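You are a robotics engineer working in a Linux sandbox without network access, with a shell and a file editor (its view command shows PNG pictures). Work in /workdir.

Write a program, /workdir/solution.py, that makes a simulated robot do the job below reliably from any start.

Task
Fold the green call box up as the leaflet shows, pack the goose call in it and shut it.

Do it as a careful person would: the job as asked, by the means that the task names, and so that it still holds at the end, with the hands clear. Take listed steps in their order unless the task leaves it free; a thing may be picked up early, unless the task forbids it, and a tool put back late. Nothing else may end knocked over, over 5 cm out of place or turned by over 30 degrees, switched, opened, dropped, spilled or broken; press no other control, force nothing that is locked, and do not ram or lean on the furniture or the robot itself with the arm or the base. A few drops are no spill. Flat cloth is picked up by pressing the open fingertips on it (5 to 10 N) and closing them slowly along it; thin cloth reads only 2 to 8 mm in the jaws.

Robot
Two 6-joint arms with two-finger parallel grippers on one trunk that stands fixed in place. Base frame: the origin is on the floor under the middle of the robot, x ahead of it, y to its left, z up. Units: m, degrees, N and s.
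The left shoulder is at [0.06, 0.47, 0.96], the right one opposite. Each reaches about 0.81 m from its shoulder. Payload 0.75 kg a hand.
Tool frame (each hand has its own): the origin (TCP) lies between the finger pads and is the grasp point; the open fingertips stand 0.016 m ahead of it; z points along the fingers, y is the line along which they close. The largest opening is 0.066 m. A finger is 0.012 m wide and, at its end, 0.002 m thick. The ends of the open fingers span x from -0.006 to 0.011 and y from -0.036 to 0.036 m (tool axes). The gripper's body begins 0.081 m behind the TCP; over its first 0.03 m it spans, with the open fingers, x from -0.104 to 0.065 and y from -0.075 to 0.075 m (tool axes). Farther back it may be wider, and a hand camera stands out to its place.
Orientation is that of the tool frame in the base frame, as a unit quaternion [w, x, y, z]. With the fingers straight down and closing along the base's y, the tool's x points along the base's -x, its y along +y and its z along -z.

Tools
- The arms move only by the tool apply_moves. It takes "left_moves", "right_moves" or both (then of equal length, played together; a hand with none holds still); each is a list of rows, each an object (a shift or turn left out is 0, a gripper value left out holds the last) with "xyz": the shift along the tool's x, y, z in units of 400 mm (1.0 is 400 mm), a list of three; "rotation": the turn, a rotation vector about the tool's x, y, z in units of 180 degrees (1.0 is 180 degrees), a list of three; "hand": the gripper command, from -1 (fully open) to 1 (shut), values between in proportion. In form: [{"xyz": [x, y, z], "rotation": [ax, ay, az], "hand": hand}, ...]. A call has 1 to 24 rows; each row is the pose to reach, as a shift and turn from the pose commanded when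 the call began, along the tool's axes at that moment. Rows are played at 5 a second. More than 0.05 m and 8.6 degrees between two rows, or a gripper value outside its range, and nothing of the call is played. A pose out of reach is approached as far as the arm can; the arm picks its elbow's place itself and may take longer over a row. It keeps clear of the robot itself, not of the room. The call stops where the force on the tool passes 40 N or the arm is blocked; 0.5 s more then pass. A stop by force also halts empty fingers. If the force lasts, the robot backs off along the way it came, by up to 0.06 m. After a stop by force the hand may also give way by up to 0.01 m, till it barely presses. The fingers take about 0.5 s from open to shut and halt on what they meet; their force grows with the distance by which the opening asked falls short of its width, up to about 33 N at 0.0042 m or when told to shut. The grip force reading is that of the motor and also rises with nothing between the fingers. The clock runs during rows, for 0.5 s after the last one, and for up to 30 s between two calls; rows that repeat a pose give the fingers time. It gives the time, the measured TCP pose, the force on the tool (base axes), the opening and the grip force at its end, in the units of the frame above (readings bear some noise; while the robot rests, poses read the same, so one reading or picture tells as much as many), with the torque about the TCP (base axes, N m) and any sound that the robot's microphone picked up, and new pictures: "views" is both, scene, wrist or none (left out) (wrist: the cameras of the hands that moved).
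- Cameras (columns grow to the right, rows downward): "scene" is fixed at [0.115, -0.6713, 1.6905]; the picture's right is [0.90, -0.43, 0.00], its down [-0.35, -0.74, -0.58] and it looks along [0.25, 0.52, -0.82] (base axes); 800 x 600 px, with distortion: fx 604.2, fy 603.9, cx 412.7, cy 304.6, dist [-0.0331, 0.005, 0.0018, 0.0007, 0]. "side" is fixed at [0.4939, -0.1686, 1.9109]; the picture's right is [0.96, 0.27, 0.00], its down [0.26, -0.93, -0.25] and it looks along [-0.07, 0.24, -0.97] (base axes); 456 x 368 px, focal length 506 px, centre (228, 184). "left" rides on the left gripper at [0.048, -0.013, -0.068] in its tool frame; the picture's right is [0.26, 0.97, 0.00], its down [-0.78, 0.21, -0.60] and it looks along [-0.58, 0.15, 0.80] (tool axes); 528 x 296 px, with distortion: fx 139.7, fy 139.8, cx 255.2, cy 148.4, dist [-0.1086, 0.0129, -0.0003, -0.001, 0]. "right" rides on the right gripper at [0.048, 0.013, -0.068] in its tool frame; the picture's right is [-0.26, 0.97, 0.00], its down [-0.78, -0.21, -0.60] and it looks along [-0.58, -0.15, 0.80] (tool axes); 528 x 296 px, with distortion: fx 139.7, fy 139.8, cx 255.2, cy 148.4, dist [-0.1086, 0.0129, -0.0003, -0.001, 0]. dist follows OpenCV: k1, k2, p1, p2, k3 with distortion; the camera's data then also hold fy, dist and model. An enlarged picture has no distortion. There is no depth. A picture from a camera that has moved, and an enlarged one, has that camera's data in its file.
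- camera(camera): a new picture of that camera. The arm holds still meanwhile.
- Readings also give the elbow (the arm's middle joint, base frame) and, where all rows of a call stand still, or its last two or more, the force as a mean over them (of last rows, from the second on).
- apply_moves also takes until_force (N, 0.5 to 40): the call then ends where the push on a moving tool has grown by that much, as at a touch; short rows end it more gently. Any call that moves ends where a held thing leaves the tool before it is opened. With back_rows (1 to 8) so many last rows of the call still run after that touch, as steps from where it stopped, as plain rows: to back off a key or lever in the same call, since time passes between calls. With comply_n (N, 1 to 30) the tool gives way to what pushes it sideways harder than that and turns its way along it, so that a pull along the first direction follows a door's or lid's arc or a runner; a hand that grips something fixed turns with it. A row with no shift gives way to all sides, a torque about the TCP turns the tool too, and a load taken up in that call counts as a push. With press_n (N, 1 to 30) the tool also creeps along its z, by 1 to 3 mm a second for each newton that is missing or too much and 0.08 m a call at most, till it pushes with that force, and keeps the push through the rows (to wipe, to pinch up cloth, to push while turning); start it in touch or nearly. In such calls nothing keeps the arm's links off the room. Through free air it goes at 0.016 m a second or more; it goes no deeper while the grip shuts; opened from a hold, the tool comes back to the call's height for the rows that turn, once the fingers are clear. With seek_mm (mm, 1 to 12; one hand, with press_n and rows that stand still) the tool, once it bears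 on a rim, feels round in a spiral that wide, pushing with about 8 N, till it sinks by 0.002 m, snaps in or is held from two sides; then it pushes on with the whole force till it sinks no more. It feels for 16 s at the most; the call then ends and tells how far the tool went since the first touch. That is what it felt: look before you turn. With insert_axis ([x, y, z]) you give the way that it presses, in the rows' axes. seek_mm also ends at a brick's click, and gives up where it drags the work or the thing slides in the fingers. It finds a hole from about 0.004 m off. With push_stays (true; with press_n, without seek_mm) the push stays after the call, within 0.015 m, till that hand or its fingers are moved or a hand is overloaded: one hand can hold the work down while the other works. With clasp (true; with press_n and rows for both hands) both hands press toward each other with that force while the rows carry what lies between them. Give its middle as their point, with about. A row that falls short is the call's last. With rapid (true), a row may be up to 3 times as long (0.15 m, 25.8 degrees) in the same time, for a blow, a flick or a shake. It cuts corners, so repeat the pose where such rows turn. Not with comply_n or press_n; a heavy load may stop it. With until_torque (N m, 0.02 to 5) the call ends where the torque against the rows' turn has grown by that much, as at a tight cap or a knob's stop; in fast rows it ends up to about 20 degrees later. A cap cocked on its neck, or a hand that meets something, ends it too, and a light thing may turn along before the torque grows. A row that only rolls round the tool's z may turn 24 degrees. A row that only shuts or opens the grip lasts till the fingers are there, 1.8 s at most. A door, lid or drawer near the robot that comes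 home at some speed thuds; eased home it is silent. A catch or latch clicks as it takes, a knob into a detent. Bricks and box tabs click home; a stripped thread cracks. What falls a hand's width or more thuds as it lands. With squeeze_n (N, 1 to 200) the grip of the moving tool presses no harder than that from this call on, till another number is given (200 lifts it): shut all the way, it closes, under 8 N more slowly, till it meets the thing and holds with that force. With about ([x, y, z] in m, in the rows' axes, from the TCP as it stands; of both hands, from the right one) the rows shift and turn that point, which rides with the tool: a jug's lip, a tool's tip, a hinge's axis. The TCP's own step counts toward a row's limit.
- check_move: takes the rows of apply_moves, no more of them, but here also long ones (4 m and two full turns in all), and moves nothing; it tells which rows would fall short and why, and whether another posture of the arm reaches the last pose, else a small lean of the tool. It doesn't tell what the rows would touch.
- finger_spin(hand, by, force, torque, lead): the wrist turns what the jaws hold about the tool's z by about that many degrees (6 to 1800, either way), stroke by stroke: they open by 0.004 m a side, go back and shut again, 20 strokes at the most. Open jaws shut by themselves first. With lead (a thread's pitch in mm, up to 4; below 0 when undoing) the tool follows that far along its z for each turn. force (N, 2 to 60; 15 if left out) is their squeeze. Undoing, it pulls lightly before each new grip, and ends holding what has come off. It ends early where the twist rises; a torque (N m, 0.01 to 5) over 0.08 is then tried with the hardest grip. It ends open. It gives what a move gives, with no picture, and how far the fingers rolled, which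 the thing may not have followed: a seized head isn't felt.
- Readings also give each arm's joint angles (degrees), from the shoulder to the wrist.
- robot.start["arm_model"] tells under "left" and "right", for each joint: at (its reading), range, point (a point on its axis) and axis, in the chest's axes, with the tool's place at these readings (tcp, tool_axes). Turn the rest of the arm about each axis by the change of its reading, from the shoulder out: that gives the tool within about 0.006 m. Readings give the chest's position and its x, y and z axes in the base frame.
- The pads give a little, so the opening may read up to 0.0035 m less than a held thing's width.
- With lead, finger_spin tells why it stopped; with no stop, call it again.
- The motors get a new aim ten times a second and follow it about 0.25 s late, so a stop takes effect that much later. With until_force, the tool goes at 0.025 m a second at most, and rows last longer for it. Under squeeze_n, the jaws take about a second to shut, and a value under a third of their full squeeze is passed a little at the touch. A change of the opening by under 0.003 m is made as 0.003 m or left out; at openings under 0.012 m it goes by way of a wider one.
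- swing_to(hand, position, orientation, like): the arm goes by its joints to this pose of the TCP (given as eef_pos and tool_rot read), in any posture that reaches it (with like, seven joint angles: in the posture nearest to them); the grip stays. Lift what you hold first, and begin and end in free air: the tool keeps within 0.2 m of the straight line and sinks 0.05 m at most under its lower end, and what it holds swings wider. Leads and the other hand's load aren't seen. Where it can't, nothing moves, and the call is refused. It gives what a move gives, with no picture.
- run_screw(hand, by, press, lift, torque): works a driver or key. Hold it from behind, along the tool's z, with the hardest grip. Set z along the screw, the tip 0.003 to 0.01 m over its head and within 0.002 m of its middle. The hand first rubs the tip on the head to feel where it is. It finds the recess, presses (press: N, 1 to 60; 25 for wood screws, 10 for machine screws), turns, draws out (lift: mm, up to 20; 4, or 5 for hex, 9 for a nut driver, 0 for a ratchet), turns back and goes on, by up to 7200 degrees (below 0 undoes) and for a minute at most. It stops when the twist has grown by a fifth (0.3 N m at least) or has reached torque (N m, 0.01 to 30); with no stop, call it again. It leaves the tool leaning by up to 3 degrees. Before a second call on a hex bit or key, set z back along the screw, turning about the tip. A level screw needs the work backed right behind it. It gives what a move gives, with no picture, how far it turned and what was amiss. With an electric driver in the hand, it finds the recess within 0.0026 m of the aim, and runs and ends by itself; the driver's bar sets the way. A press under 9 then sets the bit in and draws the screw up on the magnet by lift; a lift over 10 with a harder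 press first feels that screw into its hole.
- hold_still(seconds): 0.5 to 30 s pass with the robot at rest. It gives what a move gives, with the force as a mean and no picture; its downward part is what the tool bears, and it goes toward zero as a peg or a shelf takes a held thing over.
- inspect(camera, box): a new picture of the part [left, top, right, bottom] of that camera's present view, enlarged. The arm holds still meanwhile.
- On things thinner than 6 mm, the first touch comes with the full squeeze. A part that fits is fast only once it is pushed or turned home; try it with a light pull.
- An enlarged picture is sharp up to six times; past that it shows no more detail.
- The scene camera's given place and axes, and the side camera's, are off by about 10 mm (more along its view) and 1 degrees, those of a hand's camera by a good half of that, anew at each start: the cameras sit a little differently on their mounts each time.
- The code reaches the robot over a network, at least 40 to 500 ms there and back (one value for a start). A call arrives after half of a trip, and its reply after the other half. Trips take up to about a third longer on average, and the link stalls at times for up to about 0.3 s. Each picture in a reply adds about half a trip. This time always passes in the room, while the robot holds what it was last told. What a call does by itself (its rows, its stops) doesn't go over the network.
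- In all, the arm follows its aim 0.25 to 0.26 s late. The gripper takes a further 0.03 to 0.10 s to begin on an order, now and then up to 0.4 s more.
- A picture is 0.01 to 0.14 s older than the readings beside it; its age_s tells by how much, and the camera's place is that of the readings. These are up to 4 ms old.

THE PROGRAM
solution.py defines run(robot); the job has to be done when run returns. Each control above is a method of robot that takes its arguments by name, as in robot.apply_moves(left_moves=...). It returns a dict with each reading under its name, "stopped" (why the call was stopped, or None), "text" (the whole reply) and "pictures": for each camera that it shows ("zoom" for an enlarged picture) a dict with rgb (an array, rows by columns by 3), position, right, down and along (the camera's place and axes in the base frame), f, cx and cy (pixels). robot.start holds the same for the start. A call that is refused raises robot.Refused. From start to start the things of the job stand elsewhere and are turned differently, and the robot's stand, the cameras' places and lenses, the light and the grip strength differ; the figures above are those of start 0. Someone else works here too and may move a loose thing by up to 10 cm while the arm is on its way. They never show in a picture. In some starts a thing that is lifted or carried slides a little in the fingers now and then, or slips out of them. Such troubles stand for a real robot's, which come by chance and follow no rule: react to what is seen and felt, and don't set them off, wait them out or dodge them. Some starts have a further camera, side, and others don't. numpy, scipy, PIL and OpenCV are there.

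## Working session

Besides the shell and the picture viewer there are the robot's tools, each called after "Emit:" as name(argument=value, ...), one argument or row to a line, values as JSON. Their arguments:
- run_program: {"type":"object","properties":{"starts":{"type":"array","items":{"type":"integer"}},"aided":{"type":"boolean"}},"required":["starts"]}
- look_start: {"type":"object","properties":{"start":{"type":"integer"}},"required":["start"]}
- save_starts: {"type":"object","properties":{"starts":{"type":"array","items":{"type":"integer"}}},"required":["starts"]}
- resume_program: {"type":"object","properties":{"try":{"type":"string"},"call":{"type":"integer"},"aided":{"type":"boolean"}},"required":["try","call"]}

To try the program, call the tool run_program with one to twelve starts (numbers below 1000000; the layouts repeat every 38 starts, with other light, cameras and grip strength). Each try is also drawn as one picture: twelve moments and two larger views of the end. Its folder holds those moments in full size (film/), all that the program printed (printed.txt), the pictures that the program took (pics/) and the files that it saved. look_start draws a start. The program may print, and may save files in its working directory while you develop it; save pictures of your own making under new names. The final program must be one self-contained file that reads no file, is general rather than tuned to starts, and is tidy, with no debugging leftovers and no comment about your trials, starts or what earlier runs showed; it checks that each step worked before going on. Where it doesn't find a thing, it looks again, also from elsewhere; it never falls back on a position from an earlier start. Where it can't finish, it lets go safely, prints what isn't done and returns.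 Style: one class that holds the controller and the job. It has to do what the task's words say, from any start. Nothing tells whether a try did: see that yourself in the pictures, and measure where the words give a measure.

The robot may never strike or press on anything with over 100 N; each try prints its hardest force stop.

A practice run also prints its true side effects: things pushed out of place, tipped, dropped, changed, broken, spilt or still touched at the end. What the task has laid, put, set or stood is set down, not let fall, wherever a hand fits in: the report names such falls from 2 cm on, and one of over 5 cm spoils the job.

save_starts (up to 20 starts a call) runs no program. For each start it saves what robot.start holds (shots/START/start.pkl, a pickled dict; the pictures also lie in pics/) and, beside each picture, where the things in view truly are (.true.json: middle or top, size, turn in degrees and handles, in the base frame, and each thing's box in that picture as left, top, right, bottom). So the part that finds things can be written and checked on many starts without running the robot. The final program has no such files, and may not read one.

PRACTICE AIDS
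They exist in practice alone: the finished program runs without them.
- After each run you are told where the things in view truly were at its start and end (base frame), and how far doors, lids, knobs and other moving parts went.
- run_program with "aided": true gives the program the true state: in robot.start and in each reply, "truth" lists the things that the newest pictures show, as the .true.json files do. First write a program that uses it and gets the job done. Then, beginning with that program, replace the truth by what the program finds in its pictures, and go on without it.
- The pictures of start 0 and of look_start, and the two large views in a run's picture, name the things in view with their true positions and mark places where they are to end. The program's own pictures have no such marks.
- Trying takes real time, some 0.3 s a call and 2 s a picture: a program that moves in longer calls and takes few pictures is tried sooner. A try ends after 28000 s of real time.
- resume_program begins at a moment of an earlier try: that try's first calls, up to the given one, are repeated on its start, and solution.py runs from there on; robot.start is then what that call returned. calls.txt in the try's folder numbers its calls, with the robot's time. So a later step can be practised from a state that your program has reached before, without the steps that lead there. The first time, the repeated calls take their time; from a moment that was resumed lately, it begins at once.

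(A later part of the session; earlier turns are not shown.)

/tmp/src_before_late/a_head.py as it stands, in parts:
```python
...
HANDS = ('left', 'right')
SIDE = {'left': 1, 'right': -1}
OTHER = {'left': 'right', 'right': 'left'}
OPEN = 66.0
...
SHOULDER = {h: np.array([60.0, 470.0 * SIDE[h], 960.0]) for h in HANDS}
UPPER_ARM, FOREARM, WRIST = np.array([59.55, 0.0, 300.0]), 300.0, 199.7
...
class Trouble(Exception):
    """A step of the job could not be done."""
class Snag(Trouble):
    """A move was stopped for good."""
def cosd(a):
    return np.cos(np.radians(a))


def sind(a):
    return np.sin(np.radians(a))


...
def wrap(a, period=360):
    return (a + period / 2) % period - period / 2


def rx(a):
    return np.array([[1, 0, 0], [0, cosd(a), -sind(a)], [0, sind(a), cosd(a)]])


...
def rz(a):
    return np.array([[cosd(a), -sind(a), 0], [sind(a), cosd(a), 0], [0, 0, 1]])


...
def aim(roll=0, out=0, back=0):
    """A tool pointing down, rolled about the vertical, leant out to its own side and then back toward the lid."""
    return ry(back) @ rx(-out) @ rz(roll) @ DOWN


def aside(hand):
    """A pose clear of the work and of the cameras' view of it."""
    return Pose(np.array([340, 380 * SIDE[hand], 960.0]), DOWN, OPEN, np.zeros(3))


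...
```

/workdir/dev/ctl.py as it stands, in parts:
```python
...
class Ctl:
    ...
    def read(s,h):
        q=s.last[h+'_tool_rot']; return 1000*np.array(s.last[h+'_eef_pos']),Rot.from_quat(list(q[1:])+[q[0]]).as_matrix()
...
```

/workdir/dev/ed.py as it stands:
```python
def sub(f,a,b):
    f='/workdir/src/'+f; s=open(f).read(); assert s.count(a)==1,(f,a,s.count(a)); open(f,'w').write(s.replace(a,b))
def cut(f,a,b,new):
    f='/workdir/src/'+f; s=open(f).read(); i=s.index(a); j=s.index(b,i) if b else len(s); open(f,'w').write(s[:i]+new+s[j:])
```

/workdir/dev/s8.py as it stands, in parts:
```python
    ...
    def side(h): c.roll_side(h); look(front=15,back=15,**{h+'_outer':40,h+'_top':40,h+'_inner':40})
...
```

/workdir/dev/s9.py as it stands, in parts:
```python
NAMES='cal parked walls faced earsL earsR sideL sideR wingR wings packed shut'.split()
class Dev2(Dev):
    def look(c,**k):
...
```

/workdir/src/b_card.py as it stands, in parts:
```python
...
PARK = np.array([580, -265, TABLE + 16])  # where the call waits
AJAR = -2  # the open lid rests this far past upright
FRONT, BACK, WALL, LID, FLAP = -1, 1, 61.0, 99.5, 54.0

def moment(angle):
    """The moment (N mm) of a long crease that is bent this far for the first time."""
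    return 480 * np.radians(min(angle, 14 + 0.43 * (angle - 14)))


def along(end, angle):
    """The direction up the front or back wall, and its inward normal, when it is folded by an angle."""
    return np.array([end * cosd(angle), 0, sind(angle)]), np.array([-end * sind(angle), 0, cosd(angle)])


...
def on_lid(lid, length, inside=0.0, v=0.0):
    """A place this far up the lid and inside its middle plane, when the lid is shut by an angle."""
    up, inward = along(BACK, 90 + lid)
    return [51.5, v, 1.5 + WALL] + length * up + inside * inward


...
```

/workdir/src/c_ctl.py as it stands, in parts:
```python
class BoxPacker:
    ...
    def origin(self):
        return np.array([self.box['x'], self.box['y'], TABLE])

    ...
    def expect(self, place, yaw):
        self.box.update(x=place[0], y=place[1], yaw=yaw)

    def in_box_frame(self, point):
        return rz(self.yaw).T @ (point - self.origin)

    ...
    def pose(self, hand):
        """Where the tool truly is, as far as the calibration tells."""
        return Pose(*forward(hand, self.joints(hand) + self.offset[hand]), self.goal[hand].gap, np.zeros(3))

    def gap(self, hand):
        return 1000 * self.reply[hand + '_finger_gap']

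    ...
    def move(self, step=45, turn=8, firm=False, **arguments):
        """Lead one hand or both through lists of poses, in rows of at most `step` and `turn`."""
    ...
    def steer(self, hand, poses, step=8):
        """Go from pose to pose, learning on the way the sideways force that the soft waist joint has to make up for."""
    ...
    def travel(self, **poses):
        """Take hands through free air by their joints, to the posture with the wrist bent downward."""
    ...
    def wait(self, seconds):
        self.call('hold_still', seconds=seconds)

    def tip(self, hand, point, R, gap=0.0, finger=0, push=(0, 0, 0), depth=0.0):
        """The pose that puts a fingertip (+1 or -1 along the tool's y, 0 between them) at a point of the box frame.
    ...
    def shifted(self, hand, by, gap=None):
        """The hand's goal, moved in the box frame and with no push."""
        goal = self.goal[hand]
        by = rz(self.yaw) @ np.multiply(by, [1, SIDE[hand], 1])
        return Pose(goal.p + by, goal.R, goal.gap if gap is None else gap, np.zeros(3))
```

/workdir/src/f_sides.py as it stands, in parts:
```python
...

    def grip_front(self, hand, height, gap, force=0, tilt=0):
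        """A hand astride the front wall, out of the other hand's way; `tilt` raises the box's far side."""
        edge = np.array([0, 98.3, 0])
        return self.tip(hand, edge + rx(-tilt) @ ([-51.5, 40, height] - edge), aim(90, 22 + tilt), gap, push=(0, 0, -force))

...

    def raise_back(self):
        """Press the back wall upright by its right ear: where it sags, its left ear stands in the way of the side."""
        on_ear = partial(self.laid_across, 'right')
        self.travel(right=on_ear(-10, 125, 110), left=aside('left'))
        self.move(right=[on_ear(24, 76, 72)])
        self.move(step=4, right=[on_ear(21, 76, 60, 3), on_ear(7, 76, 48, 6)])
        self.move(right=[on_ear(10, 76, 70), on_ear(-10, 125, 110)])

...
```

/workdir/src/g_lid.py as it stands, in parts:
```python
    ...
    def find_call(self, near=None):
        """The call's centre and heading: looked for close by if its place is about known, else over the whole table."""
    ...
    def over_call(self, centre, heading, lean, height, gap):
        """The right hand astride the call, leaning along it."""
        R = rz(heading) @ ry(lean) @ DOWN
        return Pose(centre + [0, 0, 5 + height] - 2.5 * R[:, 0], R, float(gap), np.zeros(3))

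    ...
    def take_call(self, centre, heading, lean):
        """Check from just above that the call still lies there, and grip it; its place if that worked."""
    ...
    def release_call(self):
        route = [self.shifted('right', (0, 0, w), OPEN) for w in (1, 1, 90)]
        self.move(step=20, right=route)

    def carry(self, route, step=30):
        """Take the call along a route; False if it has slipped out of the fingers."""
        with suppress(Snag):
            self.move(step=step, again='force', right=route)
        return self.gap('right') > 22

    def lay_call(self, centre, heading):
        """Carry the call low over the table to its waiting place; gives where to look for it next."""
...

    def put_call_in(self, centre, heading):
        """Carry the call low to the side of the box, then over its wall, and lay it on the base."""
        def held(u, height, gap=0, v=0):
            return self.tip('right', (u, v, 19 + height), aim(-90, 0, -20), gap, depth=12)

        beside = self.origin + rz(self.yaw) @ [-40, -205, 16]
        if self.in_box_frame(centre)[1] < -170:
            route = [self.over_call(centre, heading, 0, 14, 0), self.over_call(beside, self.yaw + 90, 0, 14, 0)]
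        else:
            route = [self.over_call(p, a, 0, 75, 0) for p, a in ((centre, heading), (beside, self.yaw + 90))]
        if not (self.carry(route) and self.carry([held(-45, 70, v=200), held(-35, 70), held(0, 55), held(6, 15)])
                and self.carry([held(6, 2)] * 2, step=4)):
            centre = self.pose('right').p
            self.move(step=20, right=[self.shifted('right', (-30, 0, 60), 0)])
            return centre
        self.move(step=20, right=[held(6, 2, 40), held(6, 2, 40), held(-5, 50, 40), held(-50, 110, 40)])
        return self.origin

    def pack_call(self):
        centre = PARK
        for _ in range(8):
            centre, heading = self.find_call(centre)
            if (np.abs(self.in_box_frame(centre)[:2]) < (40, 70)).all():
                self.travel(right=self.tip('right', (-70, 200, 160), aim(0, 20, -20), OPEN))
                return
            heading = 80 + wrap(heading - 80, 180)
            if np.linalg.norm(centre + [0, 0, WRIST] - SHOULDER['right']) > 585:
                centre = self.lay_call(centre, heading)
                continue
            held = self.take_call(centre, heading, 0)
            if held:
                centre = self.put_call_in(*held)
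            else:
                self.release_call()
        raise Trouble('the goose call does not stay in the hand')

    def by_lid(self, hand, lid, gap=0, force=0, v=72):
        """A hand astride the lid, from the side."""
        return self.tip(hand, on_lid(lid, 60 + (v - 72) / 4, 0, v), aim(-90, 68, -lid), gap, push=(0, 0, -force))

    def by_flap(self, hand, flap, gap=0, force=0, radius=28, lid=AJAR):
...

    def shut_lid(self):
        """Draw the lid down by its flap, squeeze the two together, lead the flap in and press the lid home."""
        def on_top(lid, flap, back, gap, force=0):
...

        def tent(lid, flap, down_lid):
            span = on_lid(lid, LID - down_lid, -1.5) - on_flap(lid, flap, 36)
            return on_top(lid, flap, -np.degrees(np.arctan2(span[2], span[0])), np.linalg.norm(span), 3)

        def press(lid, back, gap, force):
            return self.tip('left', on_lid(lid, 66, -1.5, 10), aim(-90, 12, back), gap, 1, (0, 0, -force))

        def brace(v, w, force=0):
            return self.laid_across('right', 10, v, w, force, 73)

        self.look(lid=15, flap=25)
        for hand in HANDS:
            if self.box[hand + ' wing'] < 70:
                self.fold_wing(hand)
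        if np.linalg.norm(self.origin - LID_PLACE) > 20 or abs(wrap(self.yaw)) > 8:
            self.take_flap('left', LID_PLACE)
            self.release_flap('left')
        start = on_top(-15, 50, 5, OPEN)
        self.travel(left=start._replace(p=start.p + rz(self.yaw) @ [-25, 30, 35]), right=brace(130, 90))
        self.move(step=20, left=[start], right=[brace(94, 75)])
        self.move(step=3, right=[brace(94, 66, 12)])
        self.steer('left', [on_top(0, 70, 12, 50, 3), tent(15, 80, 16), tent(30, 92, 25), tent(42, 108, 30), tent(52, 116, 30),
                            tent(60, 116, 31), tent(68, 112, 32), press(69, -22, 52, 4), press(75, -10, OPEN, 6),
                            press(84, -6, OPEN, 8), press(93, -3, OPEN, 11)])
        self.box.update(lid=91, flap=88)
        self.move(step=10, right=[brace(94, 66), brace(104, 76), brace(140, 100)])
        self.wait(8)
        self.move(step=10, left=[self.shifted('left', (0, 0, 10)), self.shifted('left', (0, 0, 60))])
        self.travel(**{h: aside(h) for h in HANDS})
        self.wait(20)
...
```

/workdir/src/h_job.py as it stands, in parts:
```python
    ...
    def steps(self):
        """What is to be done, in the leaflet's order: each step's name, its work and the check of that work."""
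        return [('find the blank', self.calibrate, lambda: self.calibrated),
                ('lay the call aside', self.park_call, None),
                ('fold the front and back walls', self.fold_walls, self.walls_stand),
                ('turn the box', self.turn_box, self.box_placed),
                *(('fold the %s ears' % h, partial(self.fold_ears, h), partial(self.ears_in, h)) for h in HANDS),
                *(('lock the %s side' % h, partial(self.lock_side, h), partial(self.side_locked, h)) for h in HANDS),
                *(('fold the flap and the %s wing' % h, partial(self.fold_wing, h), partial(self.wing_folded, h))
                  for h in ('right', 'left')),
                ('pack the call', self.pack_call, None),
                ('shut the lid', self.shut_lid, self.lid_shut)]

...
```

```bash
cd /workdir && cp src/g_lid.py dev/g_lid_076.py && python3 - <<'E'
exec(open('dev/ed.py').read())
cut('g_lid.py','    def by_lid(self, hand','    def shut_lid(self):','''    def fold_flap(self):
        """Pinch the tuck flap and bend it well past square. The lid is bent back by it, which makes room for packing."""
        def astride(lid, flap, gap=0, share=0, radius=28):
            place = on_lid(lid, LID, 0, 35) + radius * along(BACK, 90 + lid + flap)[0]
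            force = share * (moment(-lid) + moment(flap)) / LID
            return self.tip('left', place, aim(-90, 30, -lid - flap), gap, push=-force * along(BACK, 90 + lid)[1])

        self.hold_front('right', LID_PLACE, 0)
        lid, flap = self.box['lid'], self.box['flap']
        self.travel(left=astride(lid, flap + 15, OPEN, radius=90))
        self.move(step=20, left=[astride(lid, flap + 8, OPEN, radius=60)] + [astride(lid, flap, gap) for gap in (OPEN, 0, 0)])
        if self.gap('left') < 1:
            raise Snag('the fingers missed the flap')
        for stages in (((-15, 15), (-30, 35), (-45, 60)), ((-56, 85), (-60, 105), (-60, 122), (-60, 122))):
            self.move(step=12, left=[astride(lid, max(angle, flap), 0, 1) for lid, angle in stages])
        self.move(step=12, left=[astride(-50, 100, 0, 0.5), astride(-38, 80, 0, 0.2), astride(-28, 68)])
        self.box.update(lid=-28, flap=68)
        self.move(left=[astride(-28, 68, gap) for gap in (0, 44, 44)])
        self.move(step=15, left=[astride(-28, 68, 44, radius=85)])
        self.travel(left=aside('left'))
        self.let_go('right')

    def flap_folded(self):
        self.look(lid=30, flap=60)
        return self.box['flap'] > 45 and self.box['lid'] < -10

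    def fold_wing(self, hand):
        """Fold a wing round onto the lid and pinch it there, so that it springs back no further than square."""
        def finger(angle, gap, clear, force=0, radius=34):
            inside, out = radius * sind(angle) - clear * cosd(angle), radius * cosd(angle) + clear * sind(angle)
            push = force * (cosd(angle) * along(BACK, 90 + lid)[1] - [0, sind(angle), 0])
            return self.tip(hand, on_lid(lid, 48, inside, 86.9 + out), aim(-90, 68, -lid), gap, -1, push)

        lid = self.box['lid']
        self.hold_front(OTHER[hand], LID_PLACE, 0, v=15)
        self.travel(**{hand: finger(0, 50, 20, radius=85)})
        self.move(step=15, **{hand: [finger(0, 50, 20)]})
        for stages in (((0, 50, 4), (20, 50, 2, 2), (40, 50, 1, 3), (60, 50, 1, 3.5)),
                       ((80, 50, 2, 4), (100, 46, 2, 3), (115, 40, 2)), ((130, 31, 1.5), (147, 22, 1.5), (165, 12, 1.5))):
            self.move(step=10, **{hand: [finger(*stage) for stage in stages]})
        self.wait(6)
        self.box[hand + ' wing'] = 96
        self.move(step=15, **{hand: [finger(140, 40, 3), finger(110, 50, 3), finger(80, 50, 6), finger(30, 50, 10, radius=90)]})
        self.let_go(OTHER[hand])

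    def wing_folded(self, hand):
        self.look(**{'lid': 15, 'flap': 15, hand + ' wing': 90})
        return self.box[hand + ' wing'] > 65

''')
cut('g_lid.py',"        self.look(lid=15, flap=25)\n        for hand in HANDS:","        self.travel(left=start._replace","""        self.replace_box()
        start = on_top(self.box['lid'] - 10, 60, 0, OPEN)
""")
sub('g_lid.py',"self.steer('left', [on_top(0, 70, 12, 50, 3), tent(15, 80, 16)","self.steer('left', [on_top(-15, 66, 5, 56, 2), on_top(0, 70, 12, 50, 3), tent(15, 80, 16)")
cut('g_lid.py','    def put_call_in(self','    def fold_flap(self):','''    def put_call_in(self, centre, heading):
        """Carry the call low to the side of the box, then over its wall, and lay it on the base."""
        def held(u, height, gap=0, v=0):
            return self.tip('right', (u, v, 19 + height), aim(-90, 0, -10), gap, depth=12)

        beside = self.origin + rz(self.yaw) @ [-40, -205, 16]
        if self.in_box_frame(centre)[1] < -170:
            route = [self.over_call(centre, heading, 0, 14, 0), self.over_call(beside, self.yaw + 90, 0, 14, 0)]
        else:
            route = [self.over_call(p, a, 0, 90, 0) for p, a in ((centre, heading), (beside, self.yaw + 90))]
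        if not (self.carry(route) and self.carry([held(-40, 88, v=195), held(-35, 88), held(-10, 50), held(2, 18)])
                and self.carry([held(2, 2)] * 2, step=4)):
            centre = self.pose('right').p
            self.move(step=20, right=[self.shifted('right', (-20, 0, 70), 0)])
            return centre
        self.move(step=20, right=[held(2, 2, 40), held(2, 2, 40), held(-7, 50, 40), held(-40, 110, 40)])
        return self.origin

    def replace_box(self):
        """Slide the box back to where its lid is worked on, if it has been shifted."""
        if np.linalg.norm(self.origin - LID_PLACE) > 20 or abs(wrap(self.yaw)) > 8:
            self.hold_front('left', LID_PLACE, 0, v=15)
            self.let_go('left')
            self.look(lid=15, flap=15)

    def pack_call(self):
        centre = PARK
        for _ in range(8):
            self.replace_box()
            self.travel(left=aside('left'))
            centre, heading = self.find_call(centre)
            if (np.abs(self.in_box_frame(centre)[:2]) < (40, 70)).all():
                self.travel(right=self.tip('right', (-70, 200, 160), aim(0, 20, -20), OPEN))
                return
            heading = 80 + wrap(heading - 80, 180)
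            if np.linalg.norm(centre + [0, 0, WRIST] - SHOULDER['right']) > 585:
                centre = self.lay_call(centre, heading)
                continue
            held = self.take_call(centre, heading, 0)
            if held:
                centre = self.put_call_in(*held)
                self.look(lid=15, flap=15)
            else:
                self.release_call()
        raise Trouble('the goose call does not stay in the hand')

''')
cut('f_sides.py','    def grip_front(self','    def raise_back(self):','''    def grip_front(self, hand, height, gap, force=0, tilt=0, v=40):
        """A hand astride the front wall, out of the other hand's way; `tilt` raises the box's far side."""
        edge = np.array([0, 98.3, 0])
        return self.tip(hand, edge + rx(-tilt) @ ([-51.5, v, height] - edge), aim(90, 0.55 * v + tilt), gap,
                        push=(0, 0, -force))

    def hold_front(self, hand, origin, yaw, v=40):
        """Take the box by its front wall, slide it to a place and hold it down there."""
        if SIDE[hand] * self.origin[1] < -90:  # too far off for this hand
            self.hold_front(OTHER[hand], origin, yaw, v)
            self.let_go(OTHER[hand])
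        grip = partial(self.grip_front, hand, v=v)
        self.travel(**{hand: grip(100, 50), OTHER[hand]: aside(OTHER[hand])})
        self.move(step=15, **{hand: [grip(33, gap) for gap in (50, 0, 0)]})
        if self.gap(hand) < 1:
            raise Snag('the fingers missed the front wall')
        self.expect(origin, yaw)
        self.move(step=10, turn=3, **{hand: [grip(35, 0), grip(33, 0, 10)]})

    def let_go(self, hand):
        self.move(step=15, **{hand: [self.shifted(hand, (0, 0, w), gap) for w, gap in ((0, 0), (0, 30), (67, 30))]})

''')
sub('b_card.py','AJAR = -2  # the open lid rests this far past upright\n','')
sub('h_job.py',"""                *(('fold the flap and the %s wing' % h, partial(self.fold_wing, h), partial(self.wing_folded, h))
                  for h in ('right', 'left')),
""","""                ('fold the flap', self.fold_flap, self.flap_folded),
                *(('fold the %s wing' % h, partial(self.fold_wing, h), partial(self.wing_folded, h)) for h in HANDS),
""")
E
sed -i "s/sideR wingR wings packed/sideR flap wingL wings packed/" dev/s9.py
F=2 python3 dev/mk.py s9.py && python3 dev/dry.py 1 | tail -16; sed -n '/def shut_lid/,$p' src/g_lid.py | sed -n 14,34p
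```

```text
== sideL call 148 t=401
  #157 ['lead:1068'] {'right jump': -21}
== sideR call 168 t=444
  #174 ['fold_flap:1289'] {'left jump': -84, 'left singular': 7}
  #175 ['fold_flap:1290'] {'left singular': 8, 'left jump': -43, 'left limit j5': -20}
  #176 ['fold_flap:1292'] {'left limit j5': -20, 'left singular': 10}
  #177 ['fold_flap:1293'] {'left limit j5': -22, 'left singular': 12}
  #178 ['fold_flap:1294'] {'left limit j5': -15, 'left singular': 0, 'left jump': -20}
== flap call 182 t=478
== wingL call 194 t=510
== wings call 206 t=542
== packed call 218 t=571
  #220 ['shut_lid:1343'] {'right table': -4}
== shut call 239 t=632
The box is folded, packed and shut.
time 632 calls 239
            return self.laid_across('right', 10, v, w, force, 73)

        self.replace_box()
        start = on_top(self.box['lid'] - 10, 60, 0, OPEN)
        self.travel(left=start._replace(p=start.p + rz(self.yaw) @ [-25, 30, 35]), right=brace(130, 90))
        self.move(step=20, left=[start], right=[brace(94, 75)])
        self.move(step=3, right=[brace(94, 66, 12)])
        self.steer('left', [on_top(-15, 66, 5, 56, 2), on_top(0, 70, 12, 50, 3), tent(15, 80, 16), tent(30, 92, 25), tent(42, 108, 30), tent(52, 116, 30),
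                            tent(60, 116, 31), tent(68, 112, 32), press(69, -22, 52, 4), press(75, -10, OPEN, 6),
                            press(84, -6, OPEN, 8), press(93, -3, OPEN, 11)])
        self.box.update(lid=91, flap=88)
        self.move(step=10, right=[brace(94, 66), brace(104, 76), brace(140, 100)])
        self.wait(8)
        self.move(step=10, left=[self.shifted('left', (0, 0, 10)), self.shifted('left', (0, 0, 60))])
        self.travel(**{h: aside(h) for h in HANDS})
        self.wait(20)

    def lid_shut(self):
        self.look(lid=60, **dict.fromkeys(WINGS, 90))
        return self.box['lid'] > 82 and min(map(self.box.get, WINGS)) > 70
```

```bash
cd /workdir && wc -l src/*.py && cat src/g_lid.py
```

```text
  155 src/a_head.py
  110 src/b_card.py
  234 src/b_eyes.py
  194 src/c_ctl.py
   81 src/d_look.py
  193 src/e_fold.py
  172 src/f_sides.py
  217 src/g_lid.py
   54 src/h_job.py
 1410 total

    # ---------------------------------------------------------------- the call and the lid

    def find_call(self, near=None):
        """The call's centre and heading: looked for close by if its place is about known, else over the whole table."""
        gazes = [((430, -220), 0, 12, -10, 270), ((430, -80), 0, 25, -15, 270), ((480, -200), 90, 0, -25, 300),
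                 ((380, 60), 0, 40, 0, 270), ((380, -330), 0, -10, -10, 270)]
        for gaze in ([] if near is None else [(near, 0, 15, -15, 190)]) + gazes:
            pose = self.gaze('right', *gaze)
            if inverse('right', pose.p, pose.R) is not None:
                self.travel(right=pose)
                misfit, *call = min(calls_in(self.view('right')), default=[99], key=lambda found: found[0])
                if misfit < 22:
                    return call
        raise Trouble('the goose call is not to be seen')

    def over_call(self, centre, heading, lean, height, gap):
        """The right hand astride the call, leaning along it."""
        R = rz(heading) @ ry(lean) @ DOWN
        return Pose(centre + [0, 0, 5 + height] - 2.5 * R[:, 0], R, float(gap), np.zeros(3))

    def grasp_for(self, *places):
        """How to turn and lean the hand so that it can hold the call at each of these centres and headings."""
        def cost(turn, lean):
            poses = [self.over_call(centre, heading + turn, lean, w, 0) for centre, heading in places for w in (0, 90)]
            if max(np.linalg.norm(pose.p - WRIST * pose.R[:, 2] - SHOULDER['right']) for pose in poses) > 590:
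                return np.inf
            rolls = np.array([inverse('right', pose.p, pose.R)[5] for pose in poses])
            return 10 * abs(lean) + np.abs(rolls).max() if np.ptp(rolls) < 190 and np.abs(rolls).max() < 165 else np.inf

        best = min(((turn, lean) for turn in (0, 180) for lean in range(-40, 41, 8)), key=lambda grasp: cost(*grasp))
        return best if cost(*best) < np.inf else None

    def take_call(self, centre, heading, lean):
        """Check from just above that the call still lies there, and grip it; its place if that worked."""
        for _ in range(3):
            hover = self.over_call(centre, heading, lean, 90, OPEN)
            self.travel(right=hover._replace(p=hover.p + 25 * hover.R[:, 0] * [1, 1, 0]))
            found = [call for misfit, *call in calls_in(self.view('right')) if misfit < 30]
            seen, seen_heading = min(found, default=(np.zeros(3), 0), key=lambda call: np.linalg.norm(call[0] - centre))
            moved, turned = np.linalg.norm(seen - centre), wrap(seen_heading - heading, 180)
            if moved > 40 or abs(turned) > 20:
                return None
            centre, heading = seen, heading + turned
            if moved < 12:
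                break
        self.move(step=15, right=[self.over_call(centre, heading, lean, *stage) for stage in
                                  ((50, OPEN), (0, OPEN), (0, OPEN), (0, 0), (0, 0))])
        return (centre, heading) if 22 < self.gap('right') < 38 else None

    def release_call(self):
        route = [self.shifted('right', (0, 0, w), OPEN) for w in (1, 1, 90)]
        self.move(step=20, right=route)

    def carry(self, route, step=30):
        """Take the call along a route; False if it has slipped out of the fingers."""
        with suppress(Snag):
            self.move(step=step, again='force', right=route)
        return self.gap('right') > 22

    def lay_call(self, centre, heading):
        """Carry the call low over the table to its waiting place; gives where to look for it next."""
        for turn in sorted(wrap(np.array([90, -90]) - heading), key=abs):
            grasp = self.grasp_for((centre, heading), (PARK, heading + turn))
            if grasp:
                break
        else:
            raise Trouble('the goose call is out of reach')
        heading, lean = heading + grasp[0], grasp[1]
        held = self.take_call(centre, heading, lean)
        if held:
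            middle = np.r_[min(500, (centre[0] + PARK[0]) / 2), (centre[1:] + PARK[1:]) / 2]
            route = [(*held, 14), (middle, heading + turn / 2, 14), (PARK, heading + turn, 14)]
            if self.carry([self.over_call(p, a, lean, w, 0) for p, a, w in route]):
                self.carry([self.over_call(PARK, heading + turn, lean, 0, 0)] * 2, step=5)
            centre = self.pose('right').p
        self.release_call()
        return centre

    def park_call(self):
        """Lay the call aside, where neither the card nor the hands will come."""
        centre = None
        for _ in range(7):
            centre, heading = self.find_call(centre)
            if centre[0] - 66 * abs(cosd(heading)) > 545:
                return
            centre = self.lay_call(centre, heading)
        raise Trouble('the goose call does not stay in the hand')

    def put_call_in(self, centre, heading):
        """Carry the call low to the side of the box, then over its wall, and lay it on the base."""
        def held(u, height, gap=0, v=0):
            return self.tip('right', (u, v, 19 + height), aim(-90, 0, -10), gap, depth=12)

        beside = self.origin + rz(self.yaw) @ [-40, -205, 16]
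        if self.in_box_frame(centre)[1] < -170:
            route = [self.over_call(centre, heading, 0, 14, 0), self.over_call(beside, self.yaw + 90, 0, 14, 0)]
        else:
            route = [self.over_call(p, a, 0, 90, 0) for p, a in ((centre, heading), (beside, self.yaw + 90))]
        if not (self.carry(route) and self.carry([held(-40, 88, v=195), held(-35, 88), held(-10, 50), held(2, 18)])
                and self.carry([held(2, 2)] * 2, step=4)):
            centre = self.pose('right').p
            self.move(step=20, right=[self.shifted('right', (-20, 0, 70), 0)])
            return centre
        self.move(step=20, right=[held(2, 2, 40), held(2, 2, 40), held(-7, 50, 40), held(-40, 110, 40)])
        return self.origin

    def replace_box(self):
        """Slide the box back to where its lid is worked on, if it has been shifted."""
        if np.linalg.norm(self.origin - LID_PLACE) > 20 or abs(wrap(self.yaw)) > 8:
            self.hold_front('left', LID_PLACE, 0, v=15)
            self.let_go('left')
            self.look(lid=15, flap=15)

    def pack_call(self):
        centre = PARK
        for _ in range(8):
            self.replace_box()
            self.travel(left=aside('left'))
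            centre, heading = self.find_call(centre)
            if (np.abs(self.in_box_frame(centre)[:2]) < (40, 70)).all():
                self.travel(right=self.tip('right', (-70, 200, 160), aim(0, 20, -20), OPEN))
                return
            heading = 80 + wrap(heading - 80, 180)
            if np.linalg.norm(centre + [0, 0, WRIST] - SHOULDER['right']) > 585:
                centre = self.lay_call(centre, heading)
                continue
            held = self.take_call(centre, heading, 0)
            if held:
                centre = self.put_call_in(*held)
                self.look(lid=15, flap=15)
            else:
                self.release_call()
        raise Trouble('the goose call does not stay in the hand')

    def fold_flap(self):
        """Pinch the tuck flap and bend it well past square. The lid is bent back by it, which makes room for packing."""
        def astride(lid, flap, gap=0, share=0, radius=28):
            place = on_lid(lid, LID, 0, 35) + radius * along(BACK, 90 + lid + flap)[0]
            force = share * (moment(-lid) + moment(flap)) / LID
            return self.tip('left', place, aim(-90, 30, -lid - flap), gap, push=-force * along(BACK, 90 + lid)[1])

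        self.hold_front('right', LID_PLACE, 0)
        lid, flap = self.box['lid'], self.box['flap']
        self.travel(left=astride(lid, flap + 15, OPEN, radius=90))
        self.move(step=20, left=[astride(lid, flap + 8, OPEN, radius=60)] + [astride(lid, flap, gap) for gap in (OPEN, 0, 0)])
        if self.gap('left') < 1:
            raise Snag('the fingers missed the flap')
        for stages in (((-15, 15), (-30, 35), (-45, 60)), ((-56, 85), (-60, 105), (-60, 122), (-60, 122))):
            self.move(step=12, left=[astride(lid, max(angle, flap), 0, 1) for lid, angle in stages])
        self.move(step=12, left=[astride(-50, 100, 0, 0.5), astride(-38, 80, 0, 0.2), astride(-28, 68)])
        self.box.update(lid=-28, flap=68)
        self.move(left=[astride(-28, 68, gap) for gap in (0, 44, 44)])
        self.move(step=15, left=[astride(-28, 68, 44, radius=85)])
        self.travel(left=aside('left'))
        self.let_go('right')

    def flap_folded(self):
        self.look(lid=30, flap=60)
        return self.box['flap'] > 45 and self.box['lid'] < -10

    def fold_wing(self, hand):
        """Fold a wing round onto the lid and pinch it there, so that it springs back no further than square."""
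        def finger(angle, gap, clear, force=0, radius=34):
            inside, out = radius * sind(angle) - clear * cosd(angle), radius * cosd(angle) + clear * sind(angle)
            push = force * (cosd(angle) * along(BACK, 90 + lid)[1] - [0, sind(angle), 0])
            return self.tip(hand, on_lid(lid, 48, inside, 86.9 + out), aim(-90, 68, -lid), gap, -1, push)

        lid = self.box['lid']
        self.hold_front(OTHER[hand], LID_PLACE, 0, v=15)
        self.travel(**{hand: finger(0, 50, 20, radius=85)})
        self.move(step=15, **{hand: [finger(0, 50, 20)]})
        for stages in (((0, 50, 4), (20, 50, 2, 2), (40, 50, 1, 3), (60, 50, 1, 3.5)),
                       ((80, 50, 2, 4), (100, 46, 2, 3), (115, 40, 2)), ((130, 31, 1.5), (147, 22, 1.5), (165, 12, 1.5))):
            self.move(step=10, **{hand: [finger(*stage) for stage in stages]})
        self.wait(6)
        self.box[hand + ' wing'] = 96
        self.move(step=15, **{hand: [finger(140, 40, 3), finger(110, 50, 3), finger(80, 50, 6), finger(30, 50, 10, radius=90)]})
        self.let_go(OTHER[hand])

    def wing_folded(self, hand):
        self.look(**{'lid': 15, 'flap': 15, hand + ' wing': 90})
        return self.box[hand + ' wing'] > 65

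    def shut_lid(self):
        """Draw the lid down by its flap, squeeze the two together, lead the flap in and press the lid home."""
        def on_top(lid, flap, back, gap, force=0):
            return self.tip('left', on_flap(lid, flap, 36) + [0, 10, 0], aim(-90, max(12, 18 - lid / 5), back), gap, -1, (0, 0, -force))

        def tent(lid, flap, down_lid):
            span = on_lid(lid, LID - down_lid, -1.5) - on_flap(lid, flap, 36)
            return on_top(lid, flap, -np.degrees(np.arctan2(span[2], span[0])), np.linalg.norm(span), 3)

        def press(lid, back, gap, force):
            return self.tip('left', on_lid(lid, 66, -1.5, 10), aim(-90, 12, back), gap, 1, (0, 0, -force))

        def brace(v, w, force=0):
            return self.laid_across('right', 10, v, w, force, 73)

        self.replace_box()
        start = on_top(self.box['lid'] - 10, 60, 0, OPEN)
        self.travel(left=start._replace(p=start.p + rz(self.yaw) @ [-25, 30, 35]), right=brace(130, 90))
        self.move(step=20, left=[start], right=[brace(94, 75)])
        self.move(step=3, right=[brace(94, 66, 12)])
        self.steer('left', [on_top(-15, 66, 5, 56, 2), on_top(0, 70, 12, 50, 3), tent(15, 80, 16), tent(30, 92, 25), tent(42, 108, 30), tent(52, 116, 30),
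                            tent(60, 116, 31), tent(68, 112, 32), press(69, -22, 52, 4), press(75, -10, OPEN, 6),
                            press(84, -6, OPEN, 8), press(93, -3, OPEN, 11)])
        self.box.update(lid=91, flap=88)
        self.move(step=10, right=[brace(94, 66), brace(104, 76), brace(140, 100)])
        self.wait(8)
        self.move(step=10, left=[self.shifted('left', (0, 0, 10)), self.shifted('left', (0, 0, 60))])
        self.travel(**{h: aside(h) for h in HANDS})
        self.wait(20)

    def lid_shut(self):
        self.look(lid=60, **dict.fromkeys(WINGS, 90))
        return self.box['lid'] > 82 and min(map(self.box.get, WINGS)) > 70
```

```bash
cd /workdir && cat src/a_head.py src/b_card.py src/h_job.py
```

```text
"""Fold the green call box, pack the goose call in it and shut it.

Lengths are in mm, angles in degrees, forces in N. The box frame has its origin on the table under the middle of the
base, u toward the lid, v to the left and w up. Hand poses in it are written for the left hand and mirrored for the
right, so that a positive v always means the hand's own side.
"""
import re
from collections import namedtuple
from contextlib import suppress
from functools import partial

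import cv2
import numpy as np
from scipy.ndimage import map_coordinates
from scipy.optimize import least_squares
from scipy.spatial.transform import Rotation

HANDS = ('left', 'right')
SIDE = {'left': 1, 'right': -1}
OTHER = {'left': 'right', 'right': 'left'}
OPEN = 66.0
FULL_GRIP = 200
TABLE = 740.0

# The arm: shoulder, links, joint limits and joint stiffness (N m per radian).
SHOULDER = {h: np.array([60.0, 470.0 * SIDE[h], 960.0]) for h in HANDS}
UPPER_ARM, FOREARM, WRIST = np.array([59.55, 0.0, 300.0]), 300.0, 199.7
TOOL_AT_ZERO = np.array([[0, 0, 1.0], [0, 1, 0], [-1, 0, 0]])
LIMITS = np.array([[-175, -104, 2, -175, -105, -175], [175, 70, 178, 175, 126, 175]])
STIFFNESS = np.array([80.0, 210.0, 250.0, 70.0, 170.0, 50.0])
# How far a joint rests from its aim after moving up (first row) or down; shoulder and elbow per N m of weight.
TRAIL = np.array([[-0.1, 0.02, 0.02, -0.3, -0.4, -0.25], [0.12, 0.225, 0.3, 0.3, 0.1, 0.25]])
DOWN = np.diag([-1.0, 1.0, -1.0])

Pose = namedtuple('Pose', 'p R gap push')


class Trouble(Exception):
    """A step of the job could not be done."""


class Snag(Trouble):
    """A move was stopped for good."""


def cosd(a):
    return np.cos(np.radians(a))


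def sind(a):
    return np.sin(np.radians(a))


def unit(v):
    return np.asarray(v, float) / np.linalg.norm(v)


def wrap(a, period=360):
    return (a + period / 2) % period - period / 2


def rx(a):
    return np.array([[1, 0, 0], [0, cosd(a), -sind(a)], [0, sind(a), cosd(a)]])


def ry(a):
    return np.array([[cosd(a), 0, sind(a)], [0, 1, 0], [-sind(a), 0, cosd(a)]])


def rz(a):
    return np.array([[cosd(a), -sind(a), 0], [sind(a), cosd(a), 0], [0, 0, 1]])


def turn_by(vector):
    return Rotation.from_rotvec(vector, degrees=True).as_matrix()


def turn_of(R):
    return Rotation.from_matrix(R).as_rotvec(degrees=True)


def aim(roll=0, out=0, back=0):
    """A tool pointing down, rolled about the vertical, leant out to its own side and then back toward the lid."""
    return ry(back) @ rx(-out) @ rz(roll) @ DOWN


def aside(hand):
    """A pose clear of the work and of the cameras' view of it."""
    return Pose(np.array([340, 380 * SIDE[hand], 960.0]), DOWN, OPEN, np.zeros(3))


def blend(a, b, t):
    return Pose(a.p + t * (b.p - a.p), a.R @ turn_by(t * turn_of(a.R.T @ b.R)), a.gap + t * (b.gap - a.gap),
                a.push + t * (b.push - a.push))


def linkage(hand, q):
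    """The TCP, the tool's axes, and a point on and the direction of every joint axis."""
    s, shoulder = -SIDE[hand], SHOULDER[hand]
    upper = rz(s * q[0]) @ ry(q[1])
    fore = upper @ ry(q[2] - 90)
    tool = fore @ rx(s * q[3]) @ ry(q[4])
    elbow = shoulder + upper @ UPPER_ARM
    wrist = elbow + FOREARM * fore[:, 0]
    points = np.array([shoulder, shoulder, elbow, wrist, wrist, wrist])
    axes = np.array([[0, 0, s], upper[:, 1], upper[:, 1], s * fore[:, 0], tool[:, 1], s * tool[:, 0]])
    return wrist + WRIST * tool[:, 0], tool @ rx(s * q[5]) @ TOOL_AT_ZERO, points, axes


def forward(hand, q):
    return linkage(hand, q)[:2]


def jacobian(hand, q):
    """The TCP's shift per radian of each joint."""
    p, _, points, axes = linkage(hand, q)
    return np.cross(axes, p - points).T


def inverse(hand, p, R, near=None):
    """The joint angles that reach a pose with the elbow up, or None: nearest to `near`, else with the wrist down."""
    s, length = -SIDE[hand], np.linalg.norm(UPPER_ARM)
    wrist = p - WRIST * R[:, 2] - SHOULDER[hand]
    waist, out, far = np.degrees(np.arctan2(wrist[1], wrist[0])), np.hypot(*wrist[:2]), np.linalg.norm(wrist)
    if not 100 < far < length + FOREARM - 0.1:
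        return None
    rise = np.degrees(np.arctan2(wrist[2], out) + np.arccos((length**2 + far**2 - FOREARM**2) / (2 * length * far)))
    shoulder = 90 - rise - np.degrees(np.arctan2(UPPER_ARM[0], UPPER_ARM[2]))
    dip = np.degrees(np.arctan2(length * sind(rise) - wrist[2], out - length * cosd(rise)))
    M = (rz(waist) @ ry(dip)).T @ R @ TOOL_AT_ZERO.T
    found = []
    for g in (1, -1):
        last = [s * np.arctan2(g * M[1, 0], -g * M[2, 0]), g * np.arccos(np.clip(M[0, 0], -1, 1)),
                s * np.arctan2(g * M[0, 1], g * M[0, 2])]
        found.append(np.r_[s * waist, shoulder, dip - shoulder + 90, np.degrees(last)])
    if near is None:
        return found[0]
    return min((near + wrap(q - near) for q in found), key=lambda q: np.abs(q - near).sum())


def trail(hand, q, way):
    """How far the joints come to rest from their aim, given the way (+1, -1 or 0) each has last moved."""
    p, R, (shoulder, _, elbow, wrist, *_), _ = linkage(hand, q)
    out = unit(np.r_[(wrist - shoulder)[:2], 0])
    masses = [(0.8, shoulder + 0.7 * (elbow - shoulder)), (0.32, elbow + 0.35 * (wrist - elbow)),
              (0.41, elbow + 0.88 * (wrist - elbow)), (0.12, wrist + 50 * R[:, 2]), (0.85, p + R @ [-18, 0, -95])]
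    load = np.ones(6)
    load[1] = 0.00981 * sum(m * (x - shoulder) @ out for m, x in masses)
    load[2] = 0.00981 * sum(m * (x - elbow) @ out for m, x in masses[1:])
    return load * (TRAIL[0] + TRAIL[1] + way * (TRAIL[0] - TRAIL[1])) / 2


def strain(hand, q, push):
    """How far the joints' aims must lead for the tool to push with a force."""
    return np.degrees(jacobian(hand, q).T @ push / 1000 / STIFFNESS)


def both_ways(half):
    return half + [(u, -v) for u, v in half[::-1]]


def blank():
    """The panels of the flat blank, parents first: parent, a point on the crease, the way it folds up from, outline."""
    ear = [(54, 95), (110, 95), (108.5, 117), (95.5, 141.8), (54, 141.8)]
    flap = [(212.1, 82), (244, 82), (252.5, 80.3), (259.6, 75.6), (264.3, 68.5), (266, 60)]
    wing = [(114.5, 86.9), (116, 93), (120.5, 104), (128, 115), (141, 127), (156.5, 138.3), (187, 138.3), (204.5, 86.9)]
    panels = {'base': (None, None, None, both_ways([(-51.5, 98.3), (51.5, 98.3)])),
              'front': ('base', (-51.5, 0), (-1, 0), both_ways([(-102, 0), (-105, 7), (-112, 10), (-112, 95), (-51.5, 95)])),
              'back': ('base', (51.5, 0), (1, 0), both_ways([(51.5, 95), (112.6, 95)])),
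              'lid': ('back', (112.6, 0), (1, 0), both_ways([(112.6, 86.9), (212.1, 86.9)])),
              'flap': ('lid', (212.1, 0), (1, 0), both_ways(flap))}
    for hand, s in SIDE.items():
        for name, parent, v, outline in (
                ('front ear', 'front', 95, [(-u, v) for u, v in ear]), ('back ear', 'back', 95, ear),
                ('outer', 'base', 98.3, [(-52.7, 98.3), (-52.7, 159.3), (52.7, 159.3), (52.7, 98.3)]),
                ('top', hand + ' outer', 159.3, [(-48.5, 159.3), (-48.3, 166.1), (48.3, 166.1), (48.5, 159.3)]),
                ('inner', hand + ' top', 166.1, [(-48.3, 166.1), (-45.6, 224.3), (-10, 224.3), (-9, 227.9), (9, 227.9),
                                                 (10, 224.3), (45.6, 224.3), (48.3, 166.1)]),
                ('wing', 'lid', 86.9, wing)):
            panels[hand + ' ' + name] = (parent, (0, s * v), (0, s), [(u, s * v) for u, v in outline])
    return panels


def rim(outline):
    """Points 6 mm apart round an outline, the direction of the outline at each, and whether it is a corner."""
    points = []
    for a, b in zip(np.array(outline, float), np.roll(outline, -1, axis=0)):
        count = int(np.ceil(np.linalg.norm(b - a) / 6))
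        points += [[*(a + (b - a) * k / count), 0, *unit(b - a), 0, k == 0] for k in range(count)]
    return np.array(points)


PANELS = blank()
RIMS = [rim(outline) for *_, outline in PANELS.values()]
RIM, OWNER = np.vstack(RIMS), np.repeat(np.arange(len(RIMS)), [len(r) for r in RIMS])
OUTLINE = RIM[:, :2]
EARS, WINGS = ([name for name in PANELS if name.endswith(kind)] for kind in ('ear', 'wing'))
# A state of the box: the place and turn of its base, and the angle of every crease.
FLAT = dict.fromkeys(['x', 'y', 'z', 'yaw', 'pitch', 'roll', *list(PANELS)[1:]], 0.0)
AFLOAT = dict(x=30, y=30, z=30, yaw=8, pitch=6, roll=6)  # how far the box may seem off to an uncalibrated camera
GAZES = ((0, 55, 0, 240), (-80, 50, 0, 220), (-60, 25, -25, 240), (0, 20, -30, 200), (60, 25, -20, 240), (80, 40, 10, 220),
         (0, 30, 22, 260), (0, 15, 0, 150))


def placement(box):
    return np.array([box['x'], box['y'], box['z']]), rz(box['yaw']) @ ry(box['pitch']) @ rx(box['roll'])


def folded(box):
    """The rim points of all panels in a state: their places in the card's middle plane, directions and normals."""
    p, R = placement(box)
    frames = {'base': (p + 1.5 * R[:, 2], R)}
    for name, (parent, crease, way, _) in list(PANELS.items())[1:]:
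        (p, R), crease = frames[parent], np.array([*crease, 0])
        turned = R @ (ry(-way[0] * box[name]) if way[0] else rx(way[1] * box[name]))
        frames[name] = (p + (R - turned) @ crease, turned)
    p, R = (np.array(part)[OWNER] for part in zip(*frames.values()))
    return p + np.einsum('nij,nj->ni', R, RIM[:, :3]), np.einsum('nij,nj->ni', R, RIM[:, 3:6]), R[:, :, 2]


PINS = [(u, s * v) for u, v in ((80, 115), (-80, 115), (20, 135), (15, 190), (170, 110), (175, 65), (238, 45),
                                (-85, 65), (80, 65)) for s in (1, -1)]
DECK = 250  # the fingertips keep this far ahead of the robot
FLAT_PLACE, WORK_PLACE, LID_PLACE = (np.array([*place, TABLE]) for place in ((335, 50), (385, 0), (358, 18)))
PARK = np.array([580, -265, TABLE + 16])  # where the call waits
FRONT, BACK, WALL, LID, FLAP = -1, 1, 61.0, 99.5, 54.0


def moment(angle):
    """The moment (N mm) of a long crease that is bent this far for the first time."""
    return 480 * np.radians(min(angle, 14 + 0.43 * (angle - 14)))


def along(end, angle):
    """The direction up the front or back wall, and its inward normal, when it is folded by an angle."""
    return np.array([end * cosd(angle), 0, sind(angle)]), np.array([-end * sind(angle), 0, cosd(angle)])


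def on_wall(end, radius, angle, v=0.0):
    """A place on the outer face of the front or back wall."""
    up, inward = along(end, angle)
    return [end * 51.5, v, 1.5] + radius * up - 1.5 * inward


def across(angle):
    """The direction along a panel of the side flap that has turned by an angle, and its inward normal."""
    return np.array([0, cosd(angle), sind(angle)]), np.array([0, -sind(angle), cosd(angle)])


def on_inner_wall(outer, inner, radius):
    """A place on the face of the inner wall that lay on the table, when the two walls have turned by these angles."""
    crease = [0, 98.3, 1.5] + WALL * across(outer)[0] + 6.8 * across((outer + inner) / 2)[0]
    return crease + radius * across(inner)[0] - 1.5 * across(inner)[1]


def on_lid(lid, length, inside=0.0, v=0.0):
    """A place this far up the lid and inside its middle plane, when the lid is shut by an angle."""
    up, inward = along(BACK, 90 + lid)
    return [51.5, v, 1.5 + WALL] + length * up + inside * inward


def on_flap(lid, flap, radius):
    """A place on the outer face of the tuck flap."""
    up, inward = along(BACK, 90 + lid + flap)
    return on_lid(lid, LID) + radius * up - 1.5 * inward

    # ---------------------------------------------------------------- the job

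    def steps(self):
        """What is to be done, in the leaflet's order: each step's name, its work and the check of that work."""
        return [('find the blank', self.calibrate, lambda: self.calibrated),
                ('lay the call aside', self.park_call, None),
                ('fold the front and back walls', self.fold_walls, self.walls_stand),
                ('turn the box', self.turn_box, self.box_placed),
                *(('fold the %s ears' % h, partial(self.fold_ears, h), partial(self.ears_in, h)) for h in HANDS),
                *(('lock the %s side' % h, partial(self.lock_side, h), partial(self.side_locked, h)) for h in HANDS),
                ('fold the flap', self.fold_flap, self.flap_folded),
                *(('fold the %s wing' % h, partial(self.fold_wing, h), partial(self.wing_folded, h)) for h in HANDS),
                ('pack the call', self.pack_call, None),
                ('shut the lid', self.shut_lid, self.lid_shut)]

    def withdraw(self):
        """Ease the fingers, draw each hand back the way it points and take it aside."""
        for hand in HANDS:
            with suppress(Trouble, self.robot.Refused):
                self.take_over(hand)
                p, R, _, push = self.goal[hand]
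                gap = min(OPEN, self.gap(hand) + 16)
                route = [Pose(p - back * R[:, 2] + [0, 0, up], R, gap, push) for back, up in ((0, 0), (0, 0), (70, 5), (80, 50))]
                self.move(step=15, squeeze_n=FULL_GRIP, **{hand: route})
        for hand in HANDS:
            with suppress(Trouble, self.robot.Refused):
                self.travel(**{hand: aside(hand)})
                self.take_over(hand)

    def attempt(self, work, check):
        """Do a step once. A step with no check of its own has seen to that when it ends without a snag."""
        try:
            work()
        except Snag:
            self.withdraw()
            return bool(check) and check()
        return not check or check()

    def run(self):
        todo = self.steps()
        try:
            while todo:
                if not any(self.attempt(*todo[0][1:]) for _ in range(3)):
                    raise Trouble('three attempts did not do it')
                todo.pop(0)
            print('The box is folded, packed and shut.')
        except (Trouble, self.robot.Refused) as trouble:
            print('Not done: %s (%s).' % (', '.join(step[0] for step in todo), trouble))
            self.withdraw()


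def run(robot):
    BoxPacker(robot).run()
```

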